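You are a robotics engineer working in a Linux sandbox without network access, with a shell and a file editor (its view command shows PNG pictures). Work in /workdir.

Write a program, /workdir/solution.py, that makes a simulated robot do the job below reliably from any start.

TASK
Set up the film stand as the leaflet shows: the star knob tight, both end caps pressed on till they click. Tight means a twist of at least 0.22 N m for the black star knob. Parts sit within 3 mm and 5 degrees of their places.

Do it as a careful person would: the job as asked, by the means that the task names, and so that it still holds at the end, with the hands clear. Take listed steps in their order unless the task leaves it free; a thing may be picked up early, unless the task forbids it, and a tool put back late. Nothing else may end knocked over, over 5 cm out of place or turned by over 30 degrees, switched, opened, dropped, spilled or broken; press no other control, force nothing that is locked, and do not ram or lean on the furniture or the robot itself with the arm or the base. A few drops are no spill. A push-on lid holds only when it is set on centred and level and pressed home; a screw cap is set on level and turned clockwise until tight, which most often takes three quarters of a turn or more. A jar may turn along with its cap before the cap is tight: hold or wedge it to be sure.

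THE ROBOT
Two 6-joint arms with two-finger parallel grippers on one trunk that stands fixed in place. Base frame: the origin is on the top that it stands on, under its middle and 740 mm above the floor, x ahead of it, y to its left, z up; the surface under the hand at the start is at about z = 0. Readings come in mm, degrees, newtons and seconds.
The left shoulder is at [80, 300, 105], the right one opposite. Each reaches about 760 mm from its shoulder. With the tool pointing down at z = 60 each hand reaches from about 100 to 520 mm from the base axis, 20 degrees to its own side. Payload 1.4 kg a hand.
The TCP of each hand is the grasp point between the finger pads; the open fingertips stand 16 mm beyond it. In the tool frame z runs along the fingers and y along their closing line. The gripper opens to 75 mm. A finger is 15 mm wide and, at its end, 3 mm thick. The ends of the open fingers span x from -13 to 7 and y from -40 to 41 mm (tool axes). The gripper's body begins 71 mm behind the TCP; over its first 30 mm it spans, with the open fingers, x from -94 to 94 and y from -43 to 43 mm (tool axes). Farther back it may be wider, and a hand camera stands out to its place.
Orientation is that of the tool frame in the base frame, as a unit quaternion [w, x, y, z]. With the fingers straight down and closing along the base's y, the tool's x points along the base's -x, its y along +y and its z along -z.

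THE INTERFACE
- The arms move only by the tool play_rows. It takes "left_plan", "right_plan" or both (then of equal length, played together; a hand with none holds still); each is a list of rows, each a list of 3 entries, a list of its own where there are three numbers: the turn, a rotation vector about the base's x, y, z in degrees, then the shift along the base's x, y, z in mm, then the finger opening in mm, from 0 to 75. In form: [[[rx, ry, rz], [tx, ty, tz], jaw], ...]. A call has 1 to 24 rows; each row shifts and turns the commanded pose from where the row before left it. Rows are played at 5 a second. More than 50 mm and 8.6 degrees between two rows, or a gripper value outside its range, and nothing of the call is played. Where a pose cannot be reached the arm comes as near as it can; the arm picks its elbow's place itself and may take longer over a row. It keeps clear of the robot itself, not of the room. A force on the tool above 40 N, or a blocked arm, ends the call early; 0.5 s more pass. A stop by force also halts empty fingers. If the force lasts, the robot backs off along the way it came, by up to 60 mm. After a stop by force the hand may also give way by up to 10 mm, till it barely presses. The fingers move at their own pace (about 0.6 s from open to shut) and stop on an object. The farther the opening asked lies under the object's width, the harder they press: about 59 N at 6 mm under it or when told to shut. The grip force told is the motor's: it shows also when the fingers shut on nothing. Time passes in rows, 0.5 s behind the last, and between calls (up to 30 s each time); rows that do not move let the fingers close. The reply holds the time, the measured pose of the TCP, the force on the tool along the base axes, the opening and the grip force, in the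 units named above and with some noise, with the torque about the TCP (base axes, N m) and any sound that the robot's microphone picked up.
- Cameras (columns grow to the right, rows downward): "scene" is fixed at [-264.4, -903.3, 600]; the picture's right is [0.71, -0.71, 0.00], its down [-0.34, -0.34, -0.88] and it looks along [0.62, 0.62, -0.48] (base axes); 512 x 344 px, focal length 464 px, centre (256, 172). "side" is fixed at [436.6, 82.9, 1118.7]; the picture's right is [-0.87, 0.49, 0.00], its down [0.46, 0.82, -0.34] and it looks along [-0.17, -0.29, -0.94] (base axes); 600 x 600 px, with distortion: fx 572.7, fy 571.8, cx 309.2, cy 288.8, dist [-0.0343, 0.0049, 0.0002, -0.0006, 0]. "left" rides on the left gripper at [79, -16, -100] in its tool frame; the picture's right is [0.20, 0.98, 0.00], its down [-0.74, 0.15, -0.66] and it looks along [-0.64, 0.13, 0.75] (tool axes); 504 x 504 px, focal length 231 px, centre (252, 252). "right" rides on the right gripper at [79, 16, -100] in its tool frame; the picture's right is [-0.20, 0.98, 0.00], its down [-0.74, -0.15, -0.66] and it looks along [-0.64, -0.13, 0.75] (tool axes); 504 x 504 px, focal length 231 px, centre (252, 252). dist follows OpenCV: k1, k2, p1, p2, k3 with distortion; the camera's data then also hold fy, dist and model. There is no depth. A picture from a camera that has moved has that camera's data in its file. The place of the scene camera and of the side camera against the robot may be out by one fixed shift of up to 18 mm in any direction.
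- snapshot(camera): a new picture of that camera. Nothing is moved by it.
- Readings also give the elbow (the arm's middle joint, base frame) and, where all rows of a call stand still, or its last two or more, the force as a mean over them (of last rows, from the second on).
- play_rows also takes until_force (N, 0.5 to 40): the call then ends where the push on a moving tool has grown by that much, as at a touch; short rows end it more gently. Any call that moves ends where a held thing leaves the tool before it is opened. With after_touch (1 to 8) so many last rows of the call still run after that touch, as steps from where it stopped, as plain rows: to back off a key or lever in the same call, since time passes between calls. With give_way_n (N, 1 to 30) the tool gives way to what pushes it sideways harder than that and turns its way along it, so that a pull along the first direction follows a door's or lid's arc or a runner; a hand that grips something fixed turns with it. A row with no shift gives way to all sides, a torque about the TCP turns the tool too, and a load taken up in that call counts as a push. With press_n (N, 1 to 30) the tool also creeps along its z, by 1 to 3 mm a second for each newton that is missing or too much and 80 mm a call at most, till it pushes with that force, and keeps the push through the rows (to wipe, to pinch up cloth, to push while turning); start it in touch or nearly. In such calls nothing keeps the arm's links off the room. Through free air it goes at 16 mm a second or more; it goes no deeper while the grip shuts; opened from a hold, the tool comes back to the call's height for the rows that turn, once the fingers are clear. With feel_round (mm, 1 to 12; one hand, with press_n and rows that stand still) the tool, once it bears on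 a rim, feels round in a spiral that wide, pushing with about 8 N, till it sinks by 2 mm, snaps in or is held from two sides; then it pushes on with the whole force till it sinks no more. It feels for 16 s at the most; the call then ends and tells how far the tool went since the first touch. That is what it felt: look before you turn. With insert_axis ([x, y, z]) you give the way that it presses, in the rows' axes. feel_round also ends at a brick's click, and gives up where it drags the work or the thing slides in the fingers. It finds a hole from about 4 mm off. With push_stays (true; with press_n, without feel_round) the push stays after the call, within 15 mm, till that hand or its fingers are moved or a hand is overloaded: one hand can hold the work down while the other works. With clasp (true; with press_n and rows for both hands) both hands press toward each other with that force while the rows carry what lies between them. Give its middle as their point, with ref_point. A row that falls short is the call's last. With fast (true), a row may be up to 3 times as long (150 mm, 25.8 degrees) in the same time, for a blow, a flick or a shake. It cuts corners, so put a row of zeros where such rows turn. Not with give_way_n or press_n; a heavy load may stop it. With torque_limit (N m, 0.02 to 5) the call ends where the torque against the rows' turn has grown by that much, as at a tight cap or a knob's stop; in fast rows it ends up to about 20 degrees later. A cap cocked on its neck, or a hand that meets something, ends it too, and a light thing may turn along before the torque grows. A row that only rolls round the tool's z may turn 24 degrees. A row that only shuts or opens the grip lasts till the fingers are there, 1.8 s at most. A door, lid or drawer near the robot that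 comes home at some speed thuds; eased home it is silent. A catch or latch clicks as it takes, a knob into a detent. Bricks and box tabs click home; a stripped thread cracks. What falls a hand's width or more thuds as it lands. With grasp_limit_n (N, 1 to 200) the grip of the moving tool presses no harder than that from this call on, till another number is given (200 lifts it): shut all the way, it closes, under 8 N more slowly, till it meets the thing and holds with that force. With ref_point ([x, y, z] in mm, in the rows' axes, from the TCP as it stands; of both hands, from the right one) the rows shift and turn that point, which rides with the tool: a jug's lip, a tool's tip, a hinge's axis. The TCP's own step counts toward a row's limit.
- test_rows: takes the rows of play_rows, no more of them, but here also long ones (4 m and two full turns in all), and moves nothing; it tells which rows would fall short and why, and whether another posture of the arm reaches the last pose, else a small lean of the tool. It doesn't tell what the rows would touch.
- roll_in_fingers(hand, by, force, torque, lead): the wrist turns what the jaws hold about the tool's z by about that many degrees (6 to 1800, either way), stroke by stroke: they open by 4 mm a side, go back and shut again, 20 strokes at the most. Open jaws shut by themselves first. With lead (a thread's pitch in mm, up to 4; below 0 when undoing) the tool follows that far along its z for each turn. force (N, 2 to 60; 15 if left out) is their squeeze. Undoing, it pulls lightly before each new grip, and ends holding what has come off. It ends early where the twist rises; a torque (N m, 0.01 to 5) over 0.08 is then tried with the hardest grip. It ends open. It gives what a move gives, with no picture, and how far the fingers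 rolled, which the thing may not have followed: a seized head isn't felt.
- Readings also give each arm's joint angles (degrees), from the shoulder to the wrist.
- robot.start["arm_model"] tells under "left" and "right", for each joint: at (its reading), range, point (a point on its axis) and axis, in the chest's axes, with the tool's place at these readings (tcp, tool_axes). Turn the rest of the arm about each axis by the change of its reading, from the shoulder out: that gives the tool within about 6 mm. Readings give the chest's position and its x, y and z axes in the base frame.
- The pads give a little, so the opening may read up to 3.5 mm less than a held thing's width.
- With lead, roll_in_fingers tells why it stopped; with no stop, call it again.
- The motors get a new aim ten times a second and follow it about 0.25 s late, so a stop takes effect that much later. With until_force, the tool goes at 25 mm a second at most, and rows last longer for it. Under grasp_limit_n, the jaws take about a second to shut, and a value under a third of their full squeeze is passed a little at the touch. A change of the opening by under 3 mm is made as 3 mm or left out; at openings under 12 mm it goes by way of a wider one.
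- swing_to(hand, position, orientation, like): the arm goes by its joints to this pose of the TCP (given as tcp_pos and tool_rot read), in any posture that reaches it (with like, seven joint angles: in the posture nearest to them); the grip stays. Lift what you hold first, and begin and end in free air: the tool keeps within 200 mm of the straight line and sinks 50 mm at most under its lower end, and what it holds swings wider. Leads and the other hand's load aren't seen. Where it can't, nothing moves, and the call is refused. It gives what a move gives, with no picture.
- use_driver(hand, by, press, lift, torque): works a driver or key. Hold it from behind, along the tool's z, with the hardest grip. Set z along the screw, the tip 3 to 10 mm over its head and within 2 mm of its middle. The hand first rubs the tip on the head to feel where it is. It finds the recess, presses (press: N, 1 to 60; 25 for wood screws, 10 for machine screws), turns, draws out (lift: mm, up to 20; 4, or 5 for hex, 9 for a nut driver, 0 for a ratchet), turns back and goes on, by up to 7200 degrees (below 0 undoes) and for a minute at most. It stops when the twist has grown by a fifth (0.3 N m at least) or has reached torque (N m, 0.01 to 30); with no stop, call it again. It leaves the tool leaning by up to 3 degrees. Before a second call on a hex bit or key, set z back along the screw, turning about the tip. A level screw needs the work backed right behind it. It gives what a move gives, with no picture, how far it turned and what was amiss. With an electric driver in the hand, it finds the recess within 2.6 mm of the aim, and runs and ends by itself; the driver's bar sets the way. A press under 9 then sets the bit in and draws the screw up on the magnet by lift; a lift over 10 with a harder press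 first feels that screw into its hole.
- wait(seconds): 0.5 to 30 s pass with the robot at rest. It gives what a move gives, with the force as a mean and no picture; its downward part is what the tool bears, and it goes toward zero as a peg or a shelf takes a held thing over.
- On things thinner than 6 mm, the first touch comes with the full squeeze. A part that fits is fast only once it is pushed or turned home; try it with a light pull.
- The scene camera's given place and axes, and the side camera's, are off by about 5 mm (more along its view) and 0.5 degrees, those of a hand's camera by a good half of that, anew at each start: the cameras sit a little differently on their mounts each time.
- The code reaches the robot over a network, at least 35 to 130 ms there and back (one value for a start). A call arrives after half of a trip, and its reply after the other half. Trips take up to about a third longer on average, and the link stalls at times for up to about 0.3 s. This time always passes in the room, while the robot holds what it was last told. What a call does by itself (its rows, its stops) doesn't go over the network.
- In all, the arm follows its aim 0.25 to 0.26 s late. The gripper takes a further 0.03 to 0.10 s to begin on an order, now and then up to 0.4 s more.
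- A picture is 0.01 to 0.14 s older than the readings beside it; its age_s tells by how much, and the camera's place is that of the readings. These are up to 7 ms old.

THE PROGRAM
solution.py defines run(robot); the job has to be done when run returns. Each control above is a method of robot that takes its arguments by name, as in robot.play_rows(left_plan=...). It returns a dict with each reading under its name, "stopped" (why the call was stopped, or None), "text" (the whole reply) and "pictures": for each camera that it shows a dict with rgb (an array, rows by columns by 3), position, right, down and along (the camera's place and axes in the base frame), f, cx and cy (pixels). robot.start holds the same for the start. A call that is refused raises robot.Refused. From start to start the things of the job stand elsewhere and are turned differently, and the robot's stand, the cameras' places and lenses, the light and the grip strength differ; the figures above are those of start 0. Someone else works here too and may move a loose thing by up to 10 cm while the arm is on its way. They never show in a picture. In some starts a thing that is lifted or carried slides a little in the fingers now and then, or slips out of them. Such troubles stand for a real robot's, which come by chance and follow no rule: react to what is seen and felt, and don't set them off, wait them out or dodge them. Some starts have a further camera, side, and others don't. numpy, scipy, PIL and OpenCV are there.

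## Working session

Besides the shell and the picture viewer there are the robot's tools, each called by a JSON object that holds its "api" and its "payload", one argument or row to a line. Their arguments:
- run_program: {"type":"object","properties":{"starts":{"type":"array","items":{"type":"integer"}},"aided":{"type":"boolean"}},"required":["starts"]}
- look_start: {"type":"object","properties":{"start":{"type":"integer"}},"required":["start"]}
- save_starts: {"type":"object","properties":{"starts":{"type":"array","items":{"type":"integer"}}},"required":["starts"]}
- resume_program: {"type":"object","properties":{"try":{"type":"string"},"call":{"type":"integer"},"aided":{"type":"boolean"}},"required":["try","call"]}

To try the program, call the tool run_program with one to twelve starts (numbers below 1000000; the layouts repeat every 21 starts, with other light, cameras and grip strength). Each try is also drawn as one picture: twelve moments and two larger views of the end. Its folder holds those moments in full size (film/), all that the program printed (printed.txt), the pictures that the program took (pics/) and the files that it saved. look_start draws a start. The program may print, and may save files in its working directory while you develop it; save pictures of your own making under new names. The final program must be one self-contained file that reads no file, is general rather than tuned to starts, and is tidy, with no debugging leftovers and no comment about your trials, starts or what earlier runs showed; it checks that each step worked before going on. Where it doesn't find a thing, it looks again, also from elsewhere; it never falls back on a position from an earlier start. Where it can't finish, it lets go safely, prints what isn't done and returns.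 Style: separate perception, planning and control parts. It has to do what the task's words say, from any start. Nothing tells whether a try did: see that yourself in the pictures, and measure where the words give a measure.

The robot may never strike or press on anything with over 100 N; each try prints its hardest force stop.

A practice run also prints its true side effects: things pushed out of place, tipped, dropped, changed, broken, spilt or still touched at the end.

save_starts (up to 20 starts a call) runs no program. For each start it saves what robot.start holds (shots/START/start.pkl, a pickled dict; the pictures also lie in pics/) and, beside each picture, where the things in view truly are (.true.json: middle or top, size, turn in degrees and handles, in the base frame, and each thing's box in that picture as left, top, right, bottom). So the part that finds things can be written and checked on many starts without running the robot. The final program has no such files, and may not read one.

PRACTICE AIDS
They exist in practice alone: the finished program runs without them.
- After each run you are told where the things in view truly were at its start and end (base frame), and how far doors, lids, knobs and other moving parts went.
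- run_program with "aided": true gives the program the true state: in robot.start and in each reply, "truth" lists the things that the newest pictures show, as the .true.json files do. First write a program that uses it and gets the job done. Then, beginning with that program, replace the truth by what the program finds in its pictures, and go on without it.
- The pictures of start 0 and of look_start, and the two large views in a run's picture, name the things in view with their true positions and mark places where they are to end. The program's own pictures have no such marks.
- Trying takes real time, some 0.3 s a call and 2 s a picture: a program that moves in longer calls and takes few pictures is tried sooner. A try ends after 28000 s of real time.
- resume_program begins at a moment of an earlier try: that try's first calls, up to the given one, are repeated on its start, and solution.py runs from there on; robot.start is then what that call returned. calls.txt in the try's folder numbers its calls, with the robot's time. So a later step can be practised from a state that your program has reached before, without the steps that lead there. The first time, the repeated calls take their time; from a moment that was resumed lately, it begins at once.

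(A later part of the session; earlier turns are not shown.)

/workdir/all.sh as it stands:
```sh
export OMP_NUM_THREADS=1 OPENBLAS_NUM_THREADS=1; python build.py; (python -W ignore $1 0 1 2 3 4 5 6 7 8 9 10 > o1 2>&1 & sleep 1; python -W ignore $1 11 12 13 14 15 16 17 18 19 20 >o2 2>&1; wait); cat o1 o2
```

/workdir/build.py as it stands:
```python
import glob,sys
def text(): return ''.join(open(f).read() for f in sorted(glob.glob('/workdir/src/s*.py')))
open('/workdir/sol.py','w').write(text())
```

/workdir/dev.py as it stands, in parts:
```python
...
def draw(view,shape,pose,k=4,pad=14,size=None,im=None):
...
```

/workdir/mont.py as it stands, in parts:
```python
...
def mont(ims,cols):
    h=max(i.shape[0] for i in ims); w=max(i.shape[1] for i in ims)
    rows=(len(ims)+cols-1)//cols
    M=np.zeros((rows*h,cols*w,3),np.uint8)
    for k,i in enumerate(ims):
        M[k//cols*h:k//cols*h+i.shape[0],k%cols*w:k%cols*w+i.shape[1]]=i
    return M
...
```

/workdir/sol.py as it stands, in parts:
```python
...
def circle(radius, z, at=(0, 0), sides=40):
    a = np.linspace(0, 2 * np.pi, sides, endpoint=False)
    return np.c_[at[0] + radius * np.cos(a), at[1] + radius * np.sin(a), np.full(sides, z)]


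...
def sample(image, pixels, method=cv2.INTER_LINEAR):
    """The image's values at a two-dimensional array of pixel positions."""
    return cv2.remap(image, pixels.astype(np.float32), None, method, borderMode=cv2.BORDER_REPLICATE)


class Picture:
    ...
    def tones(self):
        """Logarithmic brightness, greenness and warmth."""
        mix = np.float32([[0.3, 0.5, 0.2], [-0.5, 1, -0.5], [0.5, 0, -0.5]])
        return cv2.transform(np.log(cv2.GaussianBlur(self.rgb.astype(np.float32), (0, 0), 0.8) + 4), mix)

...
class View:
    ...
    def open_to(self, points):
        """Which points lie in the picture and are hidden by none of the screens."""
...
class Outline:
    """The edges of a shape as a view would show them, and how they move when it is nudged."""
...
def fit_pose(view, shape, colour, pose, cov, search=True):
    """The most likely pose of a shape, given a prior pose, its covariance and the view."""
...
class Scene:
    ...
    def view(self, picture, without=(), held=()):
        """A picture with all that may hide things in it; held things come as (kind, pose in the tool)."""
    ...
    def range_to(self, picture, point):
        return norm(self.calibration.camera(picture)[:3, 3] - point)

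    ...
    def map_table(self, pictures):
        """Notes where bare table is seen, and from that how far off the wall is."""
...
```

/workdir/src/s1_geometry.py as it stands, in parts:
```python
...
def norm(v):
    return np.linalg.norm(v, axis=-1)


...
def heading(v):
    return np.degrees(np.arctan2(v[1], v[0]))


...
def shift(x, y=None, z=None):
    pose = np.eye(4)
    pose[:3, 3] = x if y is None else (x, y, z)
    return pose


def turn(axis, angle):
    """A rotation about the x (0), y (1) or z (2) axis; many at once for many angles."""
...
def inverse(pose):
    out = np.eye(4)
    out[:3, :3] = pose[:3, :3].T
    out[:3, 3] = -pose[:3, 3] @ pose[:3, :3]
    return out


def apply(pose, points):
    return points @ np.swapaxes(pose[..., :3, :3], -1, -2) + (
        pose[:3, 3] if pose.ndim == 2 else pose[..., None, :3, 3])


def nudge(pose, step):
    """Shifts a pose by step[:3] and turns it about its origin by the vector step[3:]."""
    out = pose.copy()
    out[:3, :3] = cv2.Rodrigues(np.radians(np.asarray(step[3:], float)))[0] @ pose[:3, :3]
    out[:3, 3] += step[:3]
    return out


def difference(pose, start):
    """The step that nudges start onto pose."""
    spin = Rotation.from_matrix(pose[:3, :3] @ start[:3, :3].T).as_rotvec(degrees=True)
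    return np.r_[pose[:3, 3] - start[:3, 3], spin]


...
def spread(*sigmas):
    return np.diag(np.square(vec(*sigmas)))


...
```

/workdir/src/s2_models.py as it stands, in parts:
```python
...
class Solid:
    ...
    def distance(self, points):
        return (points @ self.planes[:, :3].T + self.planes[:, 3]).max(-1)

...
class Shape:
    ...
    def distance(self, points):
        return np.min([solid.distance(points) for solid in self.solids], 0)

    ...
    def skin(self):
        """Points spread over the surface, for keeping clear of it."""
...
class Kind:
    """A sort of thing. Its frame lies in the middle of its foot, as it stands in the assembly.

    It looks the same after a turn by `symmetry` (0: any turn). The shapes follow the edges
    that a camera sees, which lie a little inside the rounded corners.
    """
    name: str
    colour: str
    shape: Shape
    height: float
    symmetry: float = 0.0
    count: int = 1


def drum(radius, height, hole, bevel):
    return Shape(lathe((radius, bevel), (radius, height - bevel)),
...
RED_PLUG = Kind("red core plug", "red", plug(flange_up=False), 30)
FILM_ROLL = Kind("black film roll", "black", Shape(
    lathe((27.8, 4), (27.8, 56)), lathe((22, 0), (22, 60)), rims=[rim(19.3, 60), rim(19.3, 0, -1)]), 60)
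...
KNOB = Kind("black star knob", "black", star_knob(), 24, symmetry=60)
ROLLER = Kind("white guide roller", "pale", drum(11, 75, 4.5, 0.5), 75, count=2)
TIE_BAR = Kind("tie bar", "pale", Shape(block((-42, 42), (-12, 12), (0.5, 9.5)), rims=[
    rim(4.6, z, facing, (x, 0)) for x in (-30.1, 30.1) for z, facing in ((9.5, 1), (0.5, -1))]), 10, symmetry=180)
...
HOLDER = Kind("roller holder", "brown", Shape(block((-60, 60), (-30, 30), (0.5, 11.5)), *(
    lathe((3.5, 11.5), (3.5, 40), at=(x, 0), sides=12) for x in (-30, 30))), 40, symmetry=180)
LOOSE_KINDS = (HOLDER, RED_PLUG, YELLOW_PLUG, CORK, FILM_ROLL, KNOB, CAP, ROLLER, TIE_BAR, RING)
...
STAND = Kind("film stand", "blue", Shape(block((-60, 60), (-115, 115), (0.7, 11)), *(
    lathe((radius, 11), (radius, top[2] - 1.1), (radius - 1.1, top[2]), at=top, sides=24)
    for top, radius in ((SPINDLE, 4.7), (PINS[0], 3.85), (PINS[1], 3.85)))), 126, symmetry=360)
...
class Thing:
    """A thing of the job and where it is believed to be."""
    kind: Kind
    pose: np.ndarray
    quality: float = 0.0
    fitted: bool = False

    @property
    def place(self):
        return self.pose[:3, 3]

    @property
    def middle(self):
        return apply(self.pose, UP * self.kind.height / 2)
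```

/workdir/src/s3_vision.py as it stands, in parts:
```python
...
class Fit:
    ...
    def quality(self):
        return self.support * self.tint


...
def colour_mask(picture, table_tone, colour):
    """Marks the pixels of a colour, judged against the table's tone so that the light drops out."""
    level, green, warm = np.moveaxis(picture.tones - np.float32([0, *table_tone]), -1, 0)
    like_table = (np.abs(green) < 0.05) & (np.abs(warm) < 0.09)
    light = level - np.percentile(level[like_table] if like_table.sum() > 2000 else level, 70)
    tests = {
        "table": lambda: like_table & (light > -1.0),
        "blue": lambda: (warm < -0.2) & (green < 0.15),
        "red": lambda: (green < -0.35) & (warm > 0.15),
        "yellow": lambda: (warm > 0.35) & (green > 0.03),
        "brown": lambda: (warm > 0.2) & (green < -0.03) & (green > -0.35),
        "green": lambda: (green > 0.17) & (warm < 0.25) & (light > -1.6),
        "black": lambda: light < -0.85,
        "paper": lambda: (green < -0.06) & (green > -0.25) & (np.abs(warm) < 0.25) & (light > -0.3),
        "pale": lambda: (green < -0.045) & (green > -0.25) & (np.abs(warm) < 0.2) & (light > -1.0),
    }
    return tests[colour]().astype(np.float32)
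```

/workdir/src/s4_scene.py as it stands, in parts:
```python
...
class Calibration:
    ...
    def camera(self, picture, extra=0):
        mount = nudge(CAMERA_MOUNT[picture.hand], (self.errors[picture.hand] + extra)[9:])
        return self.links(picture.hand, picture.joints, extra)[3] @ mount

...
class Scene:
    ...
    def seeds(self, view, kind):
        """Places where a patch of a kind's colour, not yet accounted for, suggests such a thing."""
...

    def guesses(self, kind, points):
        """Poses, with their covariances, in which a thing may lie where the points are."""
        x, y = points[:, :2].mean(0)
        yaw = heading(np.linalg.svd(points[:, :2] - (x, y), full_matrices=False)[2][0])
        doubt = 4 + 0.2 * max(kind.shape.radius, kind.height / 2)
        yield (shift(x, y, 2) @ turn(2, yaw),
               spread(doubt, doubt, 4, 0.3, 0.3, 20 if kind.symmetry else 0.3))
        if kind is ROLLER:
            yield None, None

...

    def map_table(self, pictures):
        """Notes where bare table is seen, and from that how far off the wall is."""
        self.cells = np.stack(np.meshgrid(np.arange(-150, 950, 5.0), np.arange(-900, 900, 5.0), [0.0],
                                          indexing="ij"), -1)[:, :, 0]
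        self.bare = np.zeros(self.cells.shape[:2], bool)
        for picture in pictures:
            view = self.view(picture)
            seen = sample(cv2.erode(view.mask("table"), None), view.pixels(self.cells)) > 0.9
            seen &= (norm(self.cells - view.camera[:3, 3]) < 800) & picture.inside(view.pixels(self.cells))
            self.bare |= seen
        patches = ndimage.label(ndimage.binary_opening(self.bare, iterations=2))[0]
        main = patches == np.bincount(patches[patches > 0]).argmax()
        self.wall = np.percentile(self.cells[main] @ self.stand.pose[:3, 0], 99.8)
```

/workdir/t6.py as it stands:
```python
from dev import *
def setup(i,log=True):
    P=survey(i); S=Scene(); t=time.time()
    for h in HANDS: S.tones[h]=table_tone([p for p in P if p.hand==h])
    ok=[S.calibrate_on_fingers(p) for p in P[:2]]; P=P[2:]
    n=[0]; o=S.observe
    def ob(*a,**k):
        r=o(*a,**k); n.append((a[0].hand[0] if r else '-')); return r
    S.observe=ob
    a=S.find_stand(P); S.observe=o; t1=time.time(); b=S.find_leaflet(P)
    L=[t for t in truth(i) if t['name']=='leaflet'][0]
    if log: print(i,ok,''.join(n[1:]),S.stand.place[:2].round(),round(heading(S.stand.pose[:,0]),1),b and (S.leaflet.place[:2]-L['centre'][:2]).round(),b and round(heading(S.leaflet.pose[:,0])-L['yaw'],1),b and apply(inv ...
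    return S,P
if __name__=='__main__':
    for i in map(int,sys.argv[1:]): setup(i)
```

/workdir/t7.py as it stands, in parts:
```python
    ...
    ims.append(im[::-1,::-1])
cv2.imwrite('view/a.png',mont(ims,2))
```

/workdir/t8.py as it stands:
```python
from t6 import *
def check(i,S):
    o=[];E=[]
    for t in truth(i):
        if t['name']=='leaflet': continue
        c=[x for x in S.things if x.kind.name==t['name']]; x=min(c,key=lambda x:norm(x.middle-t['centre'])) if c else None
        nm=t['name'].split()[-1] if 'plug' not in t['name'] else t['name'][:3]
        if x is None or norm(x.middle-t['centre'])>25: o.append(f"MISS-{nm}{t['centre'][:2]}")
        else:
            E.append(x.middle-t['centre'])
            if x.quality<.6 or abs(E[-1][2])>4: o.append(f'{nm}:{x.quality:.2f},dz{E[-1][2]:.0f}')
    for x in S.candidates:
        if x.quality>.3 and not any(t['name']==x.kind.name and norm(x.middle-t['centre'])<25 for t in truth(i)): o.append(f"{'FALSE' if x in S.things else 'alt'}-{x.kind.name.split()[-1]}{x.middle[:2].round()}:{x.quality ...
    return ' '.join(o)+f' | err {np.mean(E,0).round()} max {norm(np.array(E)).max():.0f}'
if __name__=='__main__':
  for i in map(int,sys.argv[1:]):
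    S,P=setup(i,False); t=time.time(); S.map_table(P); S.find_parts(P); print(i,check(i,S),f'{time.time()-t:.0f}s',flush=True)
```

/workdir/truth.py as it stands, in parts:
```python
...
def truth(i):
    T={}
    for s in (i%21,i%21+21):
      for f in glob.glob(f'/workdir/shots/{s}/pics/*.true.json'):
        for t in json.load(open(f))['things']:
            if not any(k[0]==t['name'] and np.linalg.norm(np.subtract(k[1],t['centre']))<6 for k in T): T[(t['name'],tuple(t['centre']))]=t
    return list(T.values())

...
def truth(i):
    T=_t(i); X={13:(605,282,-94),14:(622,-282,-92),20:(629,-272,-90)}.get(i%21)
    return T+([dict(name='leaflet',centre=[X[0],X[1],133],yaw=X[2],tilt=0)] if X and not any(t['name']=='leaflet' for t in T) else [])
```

```bash
cd /workdir && cat mont.py && cat > t11.py <<'E'
from t6 import *
import pickle,os
def cached(i):
    f=f'view/S{i}.pkl'
    S,P=setup(i,False); S.map_table(P); return S,P
KN={k.name:k for k in LOOSE_KINDS}
def tpose(t):
    k=KN[t['name']]; c=vec(*t['centre'])
    return shift(c)@turn(2,t['yaw'])@turn(1,t.get('tilt',0))@shift(0,0,-k.height/2)
if __name__=='__main__':
  name=sys.argv[1]; ims=[]
  for i in map(int,sys.argv[2:]):
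    S,P=cached(i)
    for t in truth(i):
        if name not in t['name'] or (name=='roll' and 'film' not in t['name']) or (name=='roller' and 'guide' not in t['name']): continue
        k=KN[t['name']]; pose=tpose(t); n=0
        for p in sorted(P,key=lambda p:S.range_to(p,pose[:3,3])):
            v=S.view(p)
            if v.open_to(apply(pose,k.shape.corners)).mean()<.7 or n>=2: continue
            f=fit_pose(v,k.shape,k.colour,pose,spread(4,4,2,.5,.5,3)); n+=1
            im=draw(v,k.shape,f.pose,size=230); cv2.putText(im,f'{i} s{f.support:.2f} t{f.tint:.2f}',(2,12),0,.45,(0,0,255),1); ims.append(im)
  mont(ims,'view/a.png',6)
E
python -W ignore t11.py holder 0 3 13 14 17 9
```

```text
import pickle,sys,numpy as np,cv2
def mont(ims,cols):
    h=max(i.shape[0] for i in ims); w=max(i.shape[1] for i in ims)
    rows=(len(ims)+cols-1)//cols
    M=np.zeros((rows*h,cols*w,3),np.uint8)
    for k,i in enumerate(ims):
        M[k//cols*h:k//cols*h+i.shape[0],k%cols*w:k%cols*w+i.shape[1]]=i
    return M
if __name__=='__main__':
  for g in range(0,21,6):
    ims=[]
    for i in range(g,min(g+6,24)):
        s=pickle.load(open(f'shots/{i}/start.pkl','rb'))
        im=s['pictures']['side']['rgb'][:,:,::-1].copy()
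        cv2.putText(im,str(i),(5,25),0,1,(0,0,255),2)
        ims.append(im)
    cv2.imwrite(f'view/side{g}.png',mont(ims,3))Traceback (most recent call last):
  File "/workdir/t11.py", line 22, in <module>
    mont(ims,'view/a.png',6)
    ~~~~^^^^^^^^^^^^^^^^^^^^
TypeError: mont() takes 2 positional arguments but 3 were given
```

```bash
cd /workdir && sed -i "s#  mont(ims,'view/a.png',6)#  cv2.imwrite('view/a.png',mont(ims,6))#" t11.py && python -W ignore t11.py holder 0 3 13 14 17 9
```

```text
(no output)
```

View /workdir/view/a.png

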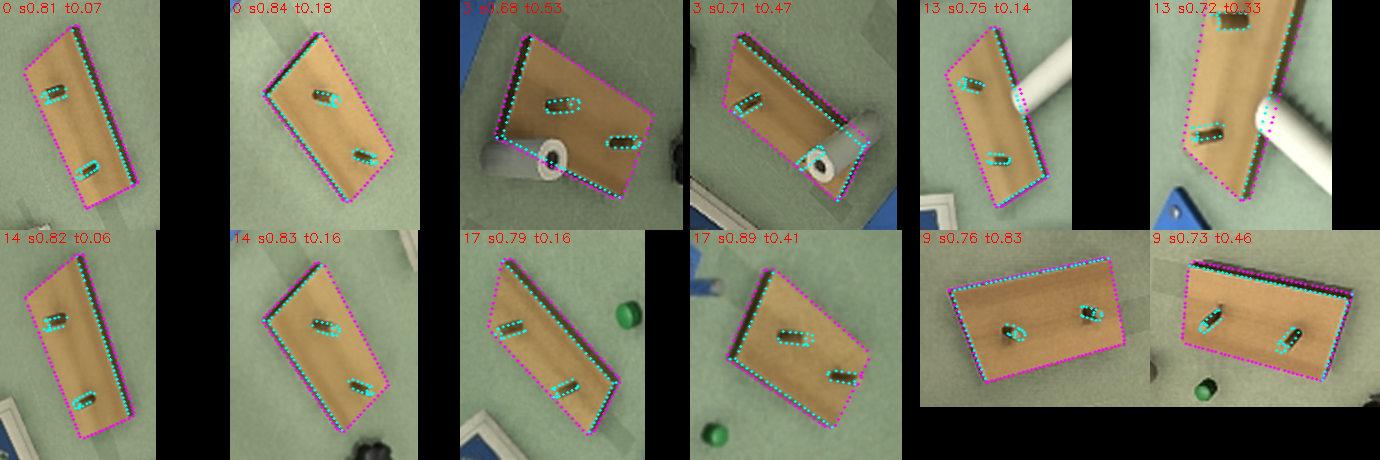

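```bash
cd /workdir && cat > t12.py <<'E'
from t11 import *
D={}
for i in map(int,sys.argv[1:]):
    S,P=cached(i)
    T=[(KN[t['name']],tpose(t)) for t in truth(i) if t['name'] in KN]
    for p in P:
        level, green, warm = np.moveaxis(p.tones - np.float32([0, *S.tones[p.hand]]), -1, 0)
        like=(np.abs(green) < 0.05) & (np.abs(warm) < 0.09); light=level-np.percentile(level[like] if like.sum()>2000 else level,70)
        X=np.dstack([green,warm,light])
        for k,pose in T:
            v=S.view(p); v.screens+=[(a.shape,b,1.) for a,b in T if b is not pose]
            if v.open_to(apply(pose,k.shape.corners)).mean()<.9 or S.range_to(p,pose[:3,3])>620: continue
            f=fit_pose(v,k.shape,None,pose,spread(2.5,2.5,1,.3,.3,2))
            if f.support<.45: continue
            o=Outline(v,k.shape,f.pose)
            D.setdefault(k.name,[]).append((i,sample(X,(o.pixels-2*o.normals)[None,o.outer])[0],sample(X,(o.pixels+2.5*o.normals)[None,o.outer])[0],f.support))
pickle.dump(D,open(f'view/tones{sys.argv[1]}.pkl','wb'))
E
bash all.sh t12.py; cat > t13.py <<'E'
import pickle,numpy as np,cv2
from mont import mont
D=pickle.load(open('view/tones0.pkl','rb'))
for k,v in pickle.load(open('view/tones11.pkl','rb')).items(): D[k]+=v
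ims=[]
D['outside']=[(0,x[2],0,1) for k in ('cork brake disc','green end cap','tie bar') for x in D[k]]
for k,v in D.items():
    X=np.vstack([x[1] for x in v]); print(k,len(v),np.round(np.percentile([x[3] for x in v],[10,50,90]),2),*[np.percentile(X[:,j],[5,25,50,75,95]).round(2) for j in range(3)])
    im=np.full((330,330,3),255,np.uint8)
    for g in np.arange(-.8,.81,.2):
        c=int(165+g*200); cv2.line(im,(c,0),(c,330),(200,200,200) if abs(g)>.01 else (0,0,0)); cv2.line(im,(0,c),(330,c),(200,200,200) if abs(g)>.01 else (0,0,0))
    for g,w,l in X[np.random.permutation(len(X))[:4000]]:
        a=np.clip((l+1.5)/2,0,1); cv2.circle(im,(int(165+w*200),int(165-g*200)),1,(int(255*(1-a)),0,int(255*a)),-1)
    cv2.putText(im,k,(2,12),0,.45,(0,0,0)); ims.append(im)
cv2.imwrite('view/a.png',mont(ims,4))
E
python t13.py
```

```text
steel pressure ring 128 [0.86 0.93 0.98] [-0.12 -0.09 -0.08 -0.04 -0.  ] [-0.04 -0.03 -0.02 -0.01 -0.  ] [-0.59 -0.43 -0.26 -0.1   0.39]
cork brake disc 146 [0.94 0.98 1.  ] [-0.07 -0.06 -0.05 -0.03  0.01] [0.26 0.28 0.29 0.3  0.34] [-0.9  -0.55 -0.33 -0.24 -0.17]
red core plug 124 [0.8  0.88 0.94] [-0.57 -0.52 -0.47 -0.42 -0.37] [0.29 0.41 0.49 0.54 0.6 ] [-1.23 -0.86 -0.66 -0.53 -0.32]
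black film roll 120 [0.67 0.82 0.91] [-0.1  -0.03  0.01  0.04  0.07] [-0.02  0.    0.02  0.15  0.21] [-1.72 -1.33 -1.02 -0.7  -0.35]
yellow core plug 132 [0.75 0.83 0.95] [0.15 0.27 0.36 0.42 0.49] [0.39 0.51 0.6  0.68 0.74] [-0.87 -0.36 -0.08  0.01  0.1 ]
tie bar 146 [0.78 0.91 0.97] [-0.15 -0.12 -0.11 -0.07 -0.01] [-0.06 -0.03 -0.02 -0.01  0.01] [-0.5  -0.27  0.05  0.4   0.61]
white guide roller 264 [0.79 0.89 0.97] [-0.13 -0.1  -0.08 -0.03  0.01] [-0.11 -0.01  0.01  0.03  0.06] [-0.63 -0.35 -0.14  0.27  0.41]
green end cap 368 [0.81 1.   1.  ] [0.32 0.42 0.47 0.52 0.58] [-0.15 -0.12 -0.1  -0.08 -0.03] [-1.36 -1.04 -0.66 -0.49 -0.33]
roller holder 145 [0.74 0.8  0.85] [-0.06 -0.04 -0.03 -0.    0.04] [0.19 0.22 0.23 0.26 0.31] [-0.86 -0.56 -0.15 -0.04  0.03]
black star knob 139 [0.73 0.82 0.89] [-0.1  -0.07 -0.04 -0.    0.06] [-0.04 -0.03 -0.01  0.    0.04] [-1.9  -1.58 -1.31 -1.16 -0.95]
outside 660 [1. 1. 1.] [-0.02 -0.01 -0.    0.01  0.02] [-0.01 -0.    0.    0.    0.01] [-0.42 -0.23 -0.13 -0.05  0.04]
```

View /workdir/view/a.png

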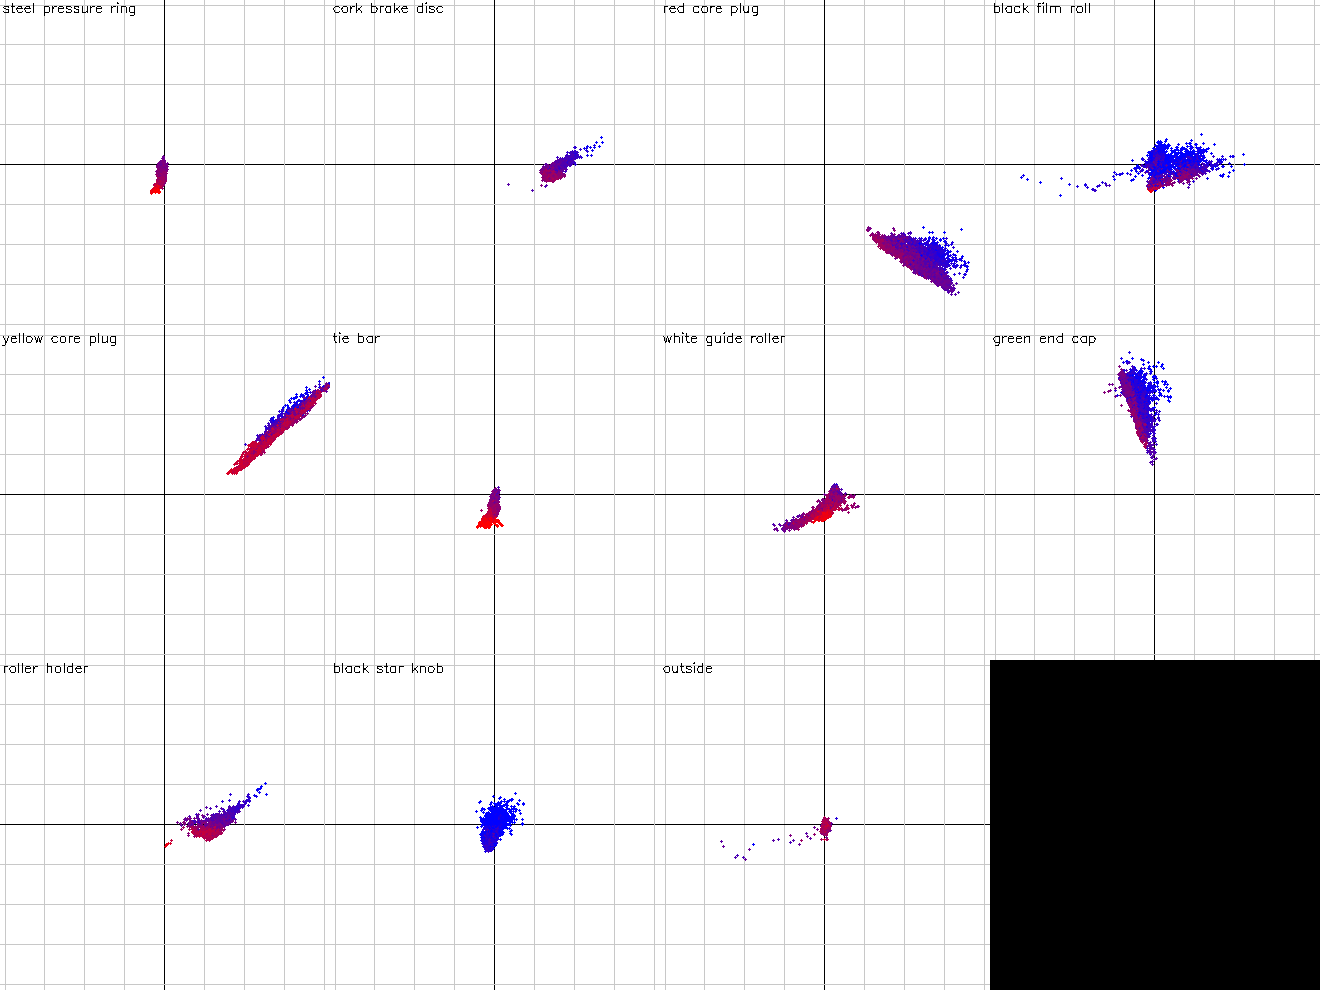

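```bash
cd /workdir && python - <<'E'
s=open('src/s3_vision.py').read()
a=s.index('        "yellow": lambda'); b=s.index('    }\n    return tests')
s=s[:a]+'''        "yellow": lambda: (warm > 0.3) & (green > 0.08) & (green > warm - 0.33),
        "brown": lambda: (warm > 0.15) & (green < warm - 0.19) & (green > -0.22) & (green < 0.12),
        "green": lambda: (green > 0.2) & (warm < 0.15) & (light > -1.8),
        "black": lambda: light < -0.85,
        "dusky": lambda: (light < -0.6) & (np.abs(green) < 0.16) & (warm > -0.1) & (warm < 0.3),
        "paper": lambda: (green < -0.06) & (green > -0.25) & (np.abs(warm) < 0.25) & (light > -0.3),
        "pale": lambda: (green < -0.04) & (green > -0.25) & (warm > -0.25) & (warm < 0.12) & (light > -0.9),
'''+s[b:]
s=s.replace("return self.support * self.tint","return self.support * min(1.0, self.tint / 0.6)")
open('src/s3_vision.py','w').write(s)
s=open('src/s2_models.py').read()
s=s.replace('"black film roll", "black"','"black film roll", "dusky"')
open('src/s2_models.py','w').write(s)
s=open('src/s4_scene.py').read()
a=s.index('    def guesses('); b=s.index('    def map_table')
s=s[:a]+'''    def floor_height(self, point, without=None):
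        """The height of what lies under a point: the plate, the holder, the tie bar or the table."""
        for thing in [self.stand] + self.things:
            if thing is not without and thing.kind in (STAND, HOLDER, TIE_BAR) and not thing.fitted:
                local = apply(inverse(thing.pose), point)
                if thing.kind.shape.solids[0].distance(vec(*local[:2], 5)) < 0:
                    return 10.0 if thing.kind is TIE_BAR else 12.0
        return 0.0

    def guesses(self, kind, points):
        """Poses, with their covariances, in which a thing may rest where the points are."""
        middle = points.mean(0) * (1, 1, 0)
        yaw = heading(np.linalg.svd(points[:, :2] - middle[:2], full_matrices=False)[2][0])
        doubt = 4 + 0.2 * max(kind.shape.radius, kind.height / 2)
        for rest in kind.rests:
            yield (shift(middle + UP * self.floor_height(middle)) @ turn(2, yaw) @ rest,
                   spread(doubt, doubt, 3, 0.3, 0.3, 20 if kind.symmetry or abs(rest[2, 2]) < 0.9 else 0.3))

    def confirm(self, kind, pose, views):
        """Follows a guess through the views, nearest first. Gives the thing, rated by its best views."""
        thing, marks = Thing(kind, pose), []
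        cov = spread(3, 3, 3, 0.3, 0.3, 4 if thing.shows_yaw else 0.3)
        for view in sorted(views, key=lambda v: norm(v.camera[:3, 3] - pose[:3, 3])):
            if len(marks) >= 4 or view.open_to(apply(thing.pose, kind.shape.corners[::3])).mean() < 0.6:
                continue
            blur = self.calibration.doubt(view.picture, thing.pose)[1] * 0.3 + spread(1, 1, 0.5, 0.1, 0.1, 0.3)
            fit = fit_pose(view, kind.shape, kind.colour, thing.pose, cov + blur)
            marks.append(fit.quality)
            if fit.quality > 0.5:
                gain = cov @ np.linalg.inv(cov + blur)
                thing.pose = nudge(thing.pose, gain @ difference(fit.pose, thing.pose))
                cov = cov - gain @ (cov + blur - fit.cov) @ gain.T
        thing.quality = float(np.sum(sorted(marks)[-3:]) / (min(len(marks), 3) + 0.3))
        return thing

    def candidates(self, kind, views):
        found = []
        for view in views:
            for points in self.seeds(view, kind):
                for pose, cov in self.guesses(kind, points):
                    if any(norm(t.middle - Thing(kind, pose).middle) < 15 and t.quality > 0.65 for t in found):
                        continue
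                    fit = fit_pose(view, kind.shape, kind.colour, pose, cov)
                    if fit.quality > 0.5 and fit.share > 0.5 and not any(
                            norm(t.place - fit.pose[:3, 3]) < 4 for t in found):
                        found.append(self.confirm(kind, fit.pose, views))
        return found

    def missing(self):
        return [kind for kind in LOOSE_KINDS if sum(t.kind is kind for t in self.things) < kind.count]

    def find_parts(self, pictures):
        """Looks for all that is missing. What is found first hides its pixels from a second round."""
        for least in (0.62, 0.5):
            views = [self.view(picture) for picture in pictures]
            found = [thing for kind in self.missing() for thing in self.candidates(kind, views)]
            self.DEBUG = getattr(self, 'DEBUG', []) + found
            for thing in sorted(found, key=lambda t: -t.quality):
                if thing.quality > least and thing.kind in self.missing() and not any(
                        thing.overlaps(other) for other in self.things + [self.stand]):
                    self.things.append(thing)

'''+s[b:]
open('src/s4_scene.py','w').write(s)
s=open('src/s2_models.py').read()
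s=s.replace('''    count: int = 1

''','''    count: int = 1
    rests: tuple = (np.eye(4),)

''',1)
s=s.replace("75, count=2)","75, count=2,\n              rests=(np.eye(4), shift(-37.5, 0, 11) @ turn(1, 90)))")
s+='''
    @property
    def shows_yaw(self):
        return self.kind.symmetry > 0 or abs(self.pose[2, 2]) < 0.9

    def overlaps(self, other):
        """Whether the two would fill much of the same room."""
        return any((b.kind.shape.distance(apply(inverse(b.pose) @ a.pose, a.kind.shape.skin)) < -1).mean() > 0.15
                   for a, b in ((self, other), (other, self)) if norm(a.middle - b.middle) < 150)
'''
open('src/s2_models.py','w').write(s)
E
sed -i 's/S.candidates/S.DEBUG/; s/x.quality>.3 and/x.quality>.45 and/; s/x.quality<.6 or abs(E\[-1\]\[2\])>4/x.quality<.66 or abs(E[-1][2])>5/' t8.py; time bash all.sh t8.py
```

```text
0 MISS-roller[253.0, -227.0] alt-roller[ 242. -197.]:0.75 alt-roller[618. -15.]:0.62 alt-roller[ 239. -196.]:0.72 alt-roller[ 239. -196.]:0.72 alt-roller[ 242. -197.]:0.76 alt-roller[ 243. -199.]:0.71 alt-roller[ 506. -237.]:0.47 alt-roller[ 244. -199.]:0.72 alt-roller[ 226. -193.]:0.62 alt-roller[ 509. -235.]:0.50 | err [ 4.  2. -1.] max 10 29s
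1 red:0.73,dz-8 roll:0.63,dz-8 yel:0.64,dz-4 MISS-roller[71.0, -120.0] alt-roller[262. 181.]:0.80 alt-roller[264. 182.]:0.81 alt-roller[261. 181.]:0.79 alt-roller[261. 181.]:0.79 alt-roller[261. 181.]:0.78 alt-roller[263. 182.]:0.81 alt-roller[263. 182.]:0.81 alt-roller[262. 181.]:0.81 alt-roller[263. 182.]:0.81 alt-roller[262. 181.]:0.81 alt-roller[262. 181.]:0.81 alt-roller[262. 181.]:0.82 alt-roller[266. 183.]:0.79 alt-roller[262. 181.]:0.79 alt-roller[262. 181.]:0.79 alt-roller[265. 182.]:0.82 alt-roller[263. 181.]:0.81 FALSE-roller[263. 182.]:0.82 alt-roller[ 374. -102.]:0.48 alt-roller[539.  94.]:0.53 alt-roller[261. 180.]:0.77 alt-roller[263. 181.]:0.80 alt-roller[264. 182.]:0.80 alt-roller[262. 181.]:0.79 | err [-0. -1. -2.] max 9 30s
2 roll:0.74,dz-7 knob:0.76,dz5 alt-roller[139. 116.]:0.79 alt-roller[139. 116.]:0.79 alt-roller[139. 115.]:0.79 alt-roller[139. 115.]:0.79 alt-roller[139. 115.]:0.79 alt-roller[140. 120.]:0.73 alt-roller[140. 120.]:0.74 alt-roller[141. 121.]:0.72 alt-roller[141. 121.]:0.74 alt-roller[389. -70.]:0.61 alt-roller[528. 105.]:0.55 alt-roller[140. 120.]:0.74 alt-roller[140. 120.]:0.73 | err [ 1. -1. -1.] max 9 33s
3 MISS-roller[658.0, -413.0] alt-roller[ 453. -410.]:0.74 alt-roller[ 456. -405.]:0.67 alt-roller[ 457. -405.]:0.69 alt-roller[ 459. -412.]:0.71 alt-roller[ 457. -412.]:0.73 alt-roller[ 456. -412.]:0.75 alt-roller[ 570. -119.]:0.51 alt-roller[ 457. -405.]:0.67 | err [ 1. -2. -0.] max 5 29s
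4 roll:0.83,dz-5 MISS-roller[234.0, -18.0] alt-roller[217. 182.]:0.73 alt-roller[218. 182.]:0.80 alt-roller[218. 182.]:0.80 FALSE-roller[218. 181.]:0.81 alt-roller[218. 179.]:0.80 alt-roller[218. 184.]:0.73 alt-roller[218. 184.]:0.73 alt-roller[218. 184.]:0.73 alt-roller[218. 184.]:0.74 alt-roller[218. 184.]:0.74 alt-roller[218. 185.]:0.74 alt-roller[218. 182.]:0.80 alt-roller[218. 182.]:0.79 alt-roller[218. 179.]:0.80 alt-roller[218. 161.]:0.53 alt-roller[218. 179.]:0.79 | err [ 1. -0. -1.] max 7 29s
5 roll:0.71,dz-9 MISS-roller[124.0, -74.0] alt-roller[241. 322.]:0.79 alt-roller[241. 323.]:0.79 alt-roller[239. 320.]:0.74 alt-roller[241. 323.]:0.79 FALSE-roller[242. 323.]:0.80 alt-roller[242. 324.]:0.79 alt-roller[242. 324.]:0.83 alt-roller[239. 320.]:0.73 alt-roller[239. 319.]:0.69 | err [ 1. -1. -2.] max 11 22s
6 roll:0.72,dz-6 ring:0.84,dz-5 MISS-roller[233.0, -487.0] alt-roller[ 534. -126.]:0.57 alt-roller[778. 201.]:0.47 alt-roller[ 283. -411.]:0.80 alt-roller[782.  71.]:0.46 alt-roller[ 282. -409.]:0.77 alt-roller[ 283. -414.]:0.81 alt-roller[ 282. -410.]:0.80 FALSE-roller[ 532. -164.]:0.74 | err [ 1. -1. -1.] max 7 26s
7 alt-roller[162. 126.]:0.80 alt-roller[158. 131.]:0.83 alt-roller[158. 131.]:0.82 alt-roller[162. 127.]:0.81 alt-roller[158. 131.]:0.82 alt-roller[160. 129.]:0.82 alt-roller[352. -74.]:0.51 alt-roller[397. -21.]:0.61 alt-roller[339. -85.]:0.52 alt-roller[162. 126.]:0.80 alt-roller[ 328. -112.]:0.62 alt-roller[162. 125.]:0.80 alt-bar[ 390. -200.]:0.86 | err [ 2.  4. -1.] max 7 24s
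8 alt-roller[ 72. 139.]:0.78 alt-roller[ 67. 141.]:0.79 alt-roller[ 72. 139.]:0.77 alt-roller[510.  94.]:0.52 alt-roller[ 72. 139.]:0.77 alt-roller[ 72. 138.]:0.79 alt-roller[ 73. 136.]:0.78 alt-bar[517.  90.]:0.70 | err [ 1. -1. -2.] max 6 23s
9 red:0.76,dz-7 MISS-roller[61.0, 171.0] alt-roller[ 26. 139.]:0.55 alt-roller[ 26. 137.]:0.62 alt-roller[432.  10.]:0.50 alt-roller[371. -60.]:0.48 alt-roller[348. -88.]:0.68 alt-roller[ 27. 137.]:0.59 alt-roller[ 27. 136.]:0.59 | err [-0.  1. -1.] max 7 23s
10 yel:0.84,dz5 roller:0.80,dz-8 MISS-roller[639.0, -408.0] alt-roller[500.  79.]:0.70 alt-roller[ 457. -434.]:0.70 alt-roller[ 455. -434.]:0.69 alt-roller[ 455. -434.]:0.66 alt-roller[ 455. -434.]:0.65 alt-roller[ 566. -187.]:0.52 alt-bar[ 261. -225.]:0.47 alt-bar[ 261. -224.]:0.48 alt-bar[467. -94.]:0.53 | err [ 2.  0. -1.] max 8 30s
11 MISS-roller[204.0, 89.0] alt-roller[185. 106.]:0.72 alt-roller[189. 107.]:0.74 alt-roller[191. 109.]:0.74 alt-roller[191. 108.]:0.73 alt-roller[190. 108.]:0.73 alt-roller[570. 381.]:0.61 alt-roller[565. 268.]:0.59 alt-roller[559.  93.]:0.54 alt-roller[185. 105.]:0.74 alt-roller[185. 105.]:0.73 alt-roller[563.  30.]:0.51 alt-roller[186. 105.]:0.72 | err [ 0. -3. -1.] max 7 27s
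12 MISS-roller[387.0, 39.0] holder:0.65,dz-3 alt-roller[184. 239.]:0.72 alt-roller[180. 237.]:0.75 alt-roller[182. 238.]:0.73 alt-roller[180. 238.]:0.69 alt-roller[185. 240.]:0.76 alt-roller[185. 240.]:0.78 alt-roller[417. -92.]:0.47 alt-roller[178. 237.]:0.72 alt-bar[ 457. -208.]:0.48 | err [ 1. -1. -1.] max 6 23s
13 roll:0.72,dz-5 MISS-roller[350.0, -160.0] holder:0.66,dz1 alt-roller[473. -87.]:0.64 alt-roller[472. -87.]:0.62 alt-roller[475. -87.]:0.63 alt-roller[475. -87.]:0.70 alt-roller[ 779. -157.]:0.48 alt-roller[471. -89.]:0.64 alt-roller[475. -90.]:0.69 alt-roller[473. -90.]:0.72 alt-roller[468. -91.]:0.65 | err [-0.  0. -1.] max 7 35s
14 roll:0.81,dz-7 MISS-roller[376.0, -312.0] bar:0.63,dz1 alt-roller[ 539. -103.]:0.59 alt-roller[ 517. -657.]:0.58 alt-roller[ 518. -655.]:0.58 FALSE-roller[ 539. -103.]:0.59 alt-roller[ 517. -657.]:0.58 alt-roller[ 518. -655.]:0.59 | err [ 3.  1. -1.] max 7 44s
15 alt-roller[358. -22.]:0.69 alt-roller[362. -21.]:0.70 alt-roller[355. -23.]:0.68 alt-roller[356. -23.]:0.69 alt-roller[357. -23.]:0.69 | err [-0. -3. -1.] max 6 24s
16 roll:0.82,dz-5 MISS-roller[113.0, -113.0] FALSE-roller[171. 191.]:0.77 alt-roller[171. 190.]:0.74 alt-roller[168. 190.]:0.72 alt-roller[169. 190.]:0.73 alt-roller[169. 190.]:0.73 alt-roller[171. 190.]:0.72 alt-roller[170. 190.]:0.76 alt-roller[567.  61.]:0.54 alt-roller[446. -51.]:0.45 alt-roller[ 397. -101.]:0.50 alt-roller[170. 190.]:0.77 alt-roller[171. 189.]:0.74 alt-bar[619. 106.]:0.72 alt-bar[ 433. -219.]:0.64 | err [ 1.  3. -2.] max 7 23s
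17 MISS-roller[478.0, -190.0] alt-roller[ 252. -259.]:0.81 alt-roller[ 250. -259.]:0.80 alt-roller[ 249. -260.]:0.80 alt-roller[ 249. -260.]:0.80 alt-roller[ 246. -260.]:0.82 FALSE-roller[ 246. -260.]:0.83 alt-roller[ 251. -260.]:0.80 alt-roller[ 249. -260.]:0.79 alt-roller[ 252. -260.]:0.78 alt-roller[ 252. -260.]:0.78 alt-roller[ 246. -260.]:0.82 alt-roller[ 246. -260.]:0.82 alt-roller[ 249. -260.]:0.79 alt-roller[ 246. -260.]:0.82 | err [ 1.  1. -1.] max 6 25s
18 MISS-roller[487.0, -15.0] MISS-roller[391.0, 110.0] alt-roller[249. 152.]:0.80 alt-roller[246. 152.]:0.83 alt-roller[246. 152.]:0.83 alt-roller[246. 152.]:0.82 alt-roller[246. 152.]:0.82 alt-roller[246. 152.]:0.83 alt-roller[247. 153.]:0.83 alt-roller[246. 152.]:0.82 alt-roller[246. 152.]:0.82 alt-roller[246. 152.]:0.83 FALSE-roller[247. 152.]:0.83 alt-roller[246. 152.]:0.83 alt-roller[786. -58.]:0.49 alt-roller[ 785. -110.]:0.50 FALSE-roller[246. 152.]:0.84 alt-roller[246. 151.]:0.82 alt-roller[251. 149.]:0.75 | err [ 3.  1. -1.] max 6 30s
19 red:0.76,dz-6 roll:0.67,dz-6 alt-knob[741. 283.]:0.48 alt-roller[ 350. -172.]:0.71 alt-roller[ 349. -173.]:0.72 alt-roller[ 350. -172.]:0.71 alt-roller[ 357. -167.]:0.61 alt-roller[ 350. -173.]:0.70 | err [ 1. -1. -2.] max 7 23s
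20 red:0.86,dz5 MISS-roller[319.0, -266.0] alt-roller[ 181. -384.]:0.69 alt-roller[ 185. -375.]:0.56 alt-roller[ 182. -386.]:0.71 alt-roller[ 182. -386.]:0.72 alt-roller[ 182. -386.]:0.69 alt-roller[ 182. -387.]:0.70 alt-roller[ 180. -390.]:0.72 FALSE-roller[ 180. -390.]:0.72 alt-roller[ 180. -390.]:0.71 alt-roller[ 183. -384.]:0.70 | err [ 1.  1. -0.] max 7 32s
real	5m38.233s
user	10m51.843s
sys	0m1.978s
```

```bash
cd /workdir && cat > t14.py <<'E'
from t11 import *
ims=[]
for i in map(int,sys.argv[1:]):
    S,P=cached(i); S.find_parts(P,) ; seen=[]
    for x in sorted(S.DEBUG,key=lambda x:-x.quality):
        if x.quality>.55 and not any(t['name']!='leaflet' and norm(x.middle-t['centre'])<30 for t in truth(i)) and all(norm(x.middle-s)>30 for s in seen):
            seen.append(x.middle); n=0
            for p in sorted(P,key=lambda p:S.range_to(p,x.middle)):
                v=S.view(p,without=S.things)
                if v.open_to(apply(x.pose,x.kind.shape.corners)).mean()<.6 or n>=2: continue
                n+=1; im=draw(v,x.kind.shape,x.pose,size=230,pad=30); cv2.putText(im,f'{i} {x.kind.name} {x.quality:.2f}',(2,12),0,.45,(0,0,255),1); ims.append(im)
cv2.imwrite('view/a.png',mont(ims,6))
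E
python -W ignore t14.py 7 6 16 8
```

```text
Traceback (most recent call last):
  File "/workdir/t14.py", line 12, in <module>
    cv2.imwrite('view/a.png',mont(ims,6))
                             ~~~~^^^^^^^
  File "/workdir/mont.py", line 3, in mont
    h=max(i.shape[0] for i in ims); w=max(i.shape[1] for i in ims)
ValueError: max() iterable argument is empty
```

View /workdir/view/a.png

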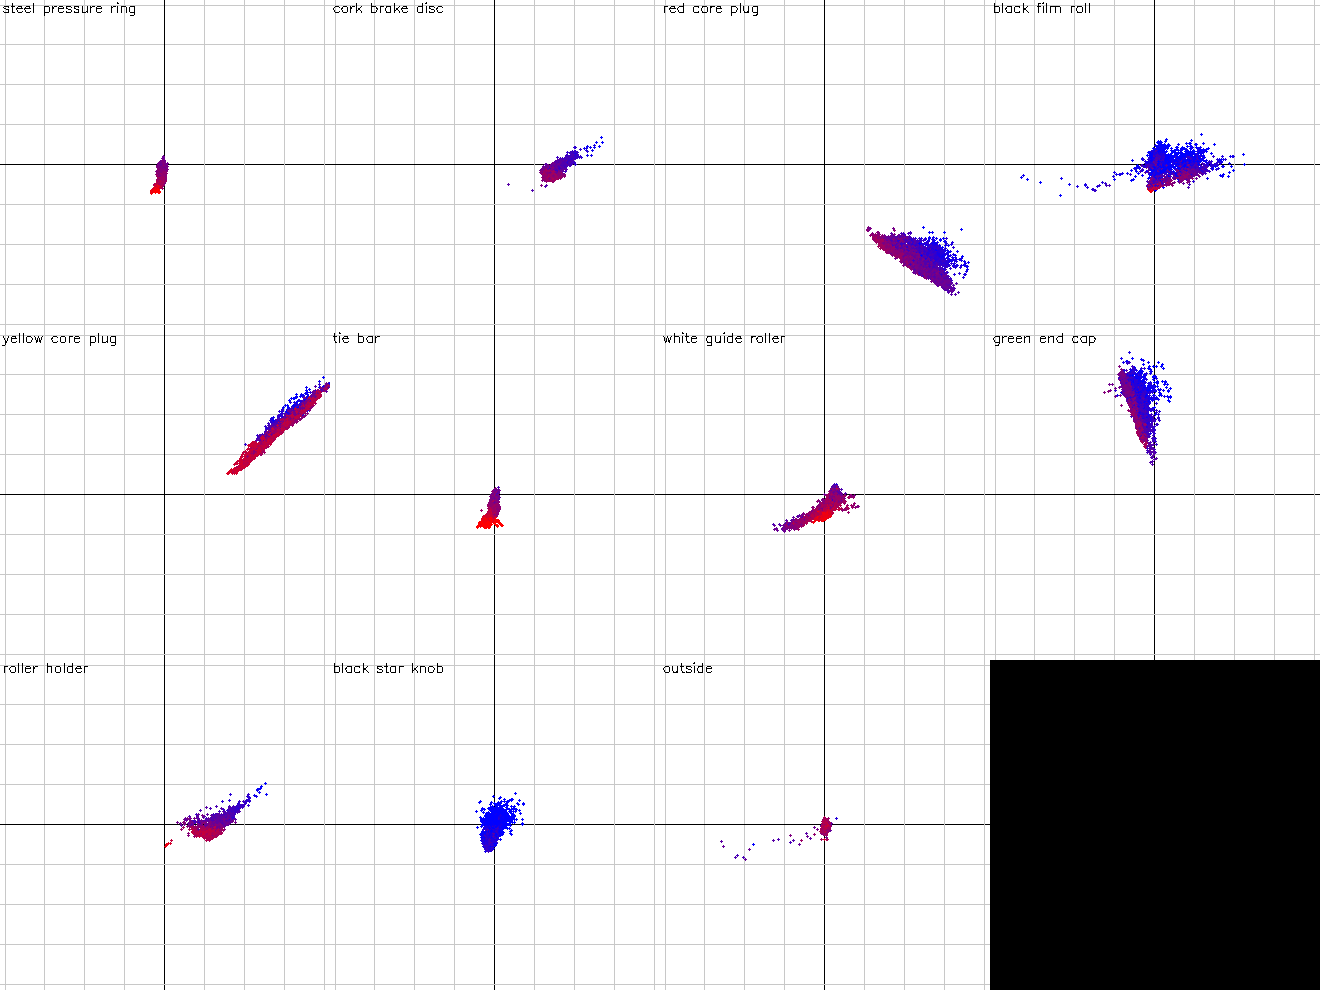

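```bash
cd /workdir && python - <<'E'
s=open('src/s2_models.py').read()
a=s.index('        return any((b.kind.shape.distance')
s=s[:a]+'''        for a, b in ((self, other), (other, self)):
            inner = 0.7 * apply(a.pose, a.kind.shape.skin[::7]) + 0.3 * a.middle
            if (b.kind.shape.distance(apply(inverse(b.pose), inner)) < 0).mean() > 0.15:
                return True
        return False
'''
open('src/s2_models.py','w').write(s)
s=open('src/s4_scene.py').read()
s=s.replace('''            yield (shift(middle + UP * self.floor_height(middle)) @ turn(2, yaw) @ rest,
                   spread(doubt, doubt, 3, 0.3, 0.3, 20 if kind.symmetry or abs(rest[2, 2]) < 0.9 else 0.3))''','''            thing = Thing(kind, shift(middle + UP * self.floor_height(middle)) @ turn(2, yaw) @ rest)
            yield thing.pose, spread(doubt, doubt, 2.5, 0.3, 0.3, 20 if thing.shows_yaw else 0.3)''')
s=s.replace('''        thing, marks = Thing(kind, pose), []
        cov = spread(3, 3, 3,''','''        thing, marks, weights = Thing(kind, pose), [0.0], [600.0 ** -2 / 4]
        cov = spread(3, 3, 2,''')
s=s.replace("if len(marks) >= 4 or view","if len(marks) > 5 or view")
s=s.replace('''            marks.append(fit.quality)
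''','''            marks.append(fit.quality)
            weights.append(norm(view.camera[:3, 3] - pose[:3, 3]) ** -2)
''')
s=s.replace("float(np.sum(sorted(marks)[-3:]) / (min(len(marks), 3) + 0.3))","float(np.average(marks, weights=weights))")
s=s.replace("thing.kind in (STAND, HOLDER, TIE_BAR) and not thing.fitted","thing.kind in (STAND, HOLDER, TIE_BAR) and not thing.fitted")
s=s.replace('''            for thing in sorted(found, key=lambda t: -t.quality):
                if thing.quality > least and thing.kind in self.missing() and not any(
                        thing.overlaps(other) for other in self.things + [self.stand]):
                    self.things.append(thing)''','''            for thing in sorted(found, key=lambda t: -t.quality):
                if thing.quality > least and thing.kind in self.missing() and not any(
                        thing.overlaps(other) or norm(thing.middle - other.middle) < 18 for other in self.things):
                    self.things.append(thing)''')
open('src/s4_scene.py','w').write(s)
s=open('t8.py').read()
a=s.index('    for x in S.DEBUG'); b=s.index("    return ' '")
s=s[:a]+'''    seen=[]
    for x in sorted(S.DEBUG,key=lambda x:-x.quality):
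        if x.quality>.5 and (x in S.things or all(norm(x.middle-s)>20 for s in seen)) and not any(t['name']==x.kind.name and norm(x.middle-t['centre'])<20 for t in truth(i)):
            seen.append(x.middle); q=[f'{y.kind.name[-3:]}{y.quality:.2f}' for y in S.things if y is not x and norm(y.middle-x.middle)<45]
            if x in S.things or not q or x.quality>float(q[0][3:])-.04: o.append(f"{'FALSE' if x in S.things else 'alt'}-{x.kind.name.split()[-1]}{x.middle.round()}:{x.quality:.2f}{''.join(q)}")
'''+s[b:]
s=s.replace("x.quality<.66 or abs(E[-1][2])>5","x.quality<.62")
open('t8.py','w').write(s)
E
time bash all.sh t8.py
```

```text
0 alt-roller[613. -15.  13.]:0.51 | err [ 4.  2. -1.] max 10 30s
1 alt-roller[540.  97.  16.]:0.69 | err [ 0. -1. -2.] max 8 29s
2 MISS-roller[123.0, -3.0] FALSE-roller[387. -73.  14.]:0.74 | err [ 1. -1. -1.] max 7 23s
3  | err [ 1. -2. -0.] max 5 24s
4  | err [ 1. -0. -1.] max 7 27s
5  | err [ 1. -1. -1.] max 10 21s
6 alt-roller[602. -86.  15.]:0.54 | err [ 1. -1. -1.] max 7 26s
7 alt-roller[455.  51.  15.]:0.66 alt-roller[353. -74.  15.]:0.61 alt-roller[335. -93.  16.]:0.58 alt-bar[ 390. -201.    4.]:0.56 alt-roller[389. -28.  17.]:0.56 | err [ 2.  4. -1.] max 7 24s
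8  | err [ 1. -1. -1.] max 6 24s
9 MISS-roller[61.0, 171.0] FALSE-roller[347. -90.  16.]:0.78 alt-roller[417.  -8.  16.]:0.66 alt-roller[529. 114.  17.]:0.53 | err [-1.  1. -1.] max 6 24s
10 alt-roller[ 572. -191.   16.]:0.51 | err [ 1.  0. -0.] max 5 33s
11 alt-roller[560.  73.  18.]:0.66 alt-roller[565. 270.  16.]:0.58 | err [ 0. -3. -0.] max 5 28s
12 alt-roller[419. -93.  16.]:0.60 | err [ 1. -1. -1.] max 6 22s
13  | err [-0.  0. -0.] max 5 23s
14 MISS-roller[376.0, -312.0] bar:0.58,dz1 alt-roller[ 541. -103.   15.]:0.59ler0.59 FALSE-roller[ 541. -103.   15.]:0.59 alt-roller[ 517. -657.   14.]:0.57bar0.58 | err [ 3.  1. -1.] max 7 35s
15  | err [ 0. -3. -1.] max 8 23s
16 alt-roller[ 400. -100.   14.]:0.68 alt-roller[449. -51.  18.]:0.53 alt-roller[564.  64.  16.]:0.53 alt-bar[ 433. -219.    6.]:0.50 alt-roller[473. -28.  17.]:0.50 | err [ 1.  2. -1.] max 7 22s
17 MISS-roller[352.0, -188.0] MISS-bar[249.0, -260.0] FALSE-roller[ 252. -259.   16.]:0.87 | err [ 1.  1. -1.] max 5 28s
18 alt-roller[246. 152.  19.]:0.86bar0.90 | err [ 3.  1. -1.] max 6 31s
19  | err [ 0. -1. -1.] max 6 23s
20  | err [1. 1. 0.] max 6 34s
real	5m20.821s
user	10m15.480s
sys	0m2.029s
```

```bash
cd /workdir && python -W ignore t14.py 2 9 1 11
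```

```text
Traceback (most recent call last):
  File "/workdir/t14.py", line 12, in <module>
    cv2.imwrite('view/a.png',mont(ims,6))
                             ~~~~^^^^^^^
  File "/workdir/mont.py", line 3, in mont
    h=max(i.shape[0] for i in ims); w=max(i.shape[1] for i in ims)
ValueError: max() iterable argument is empty
```

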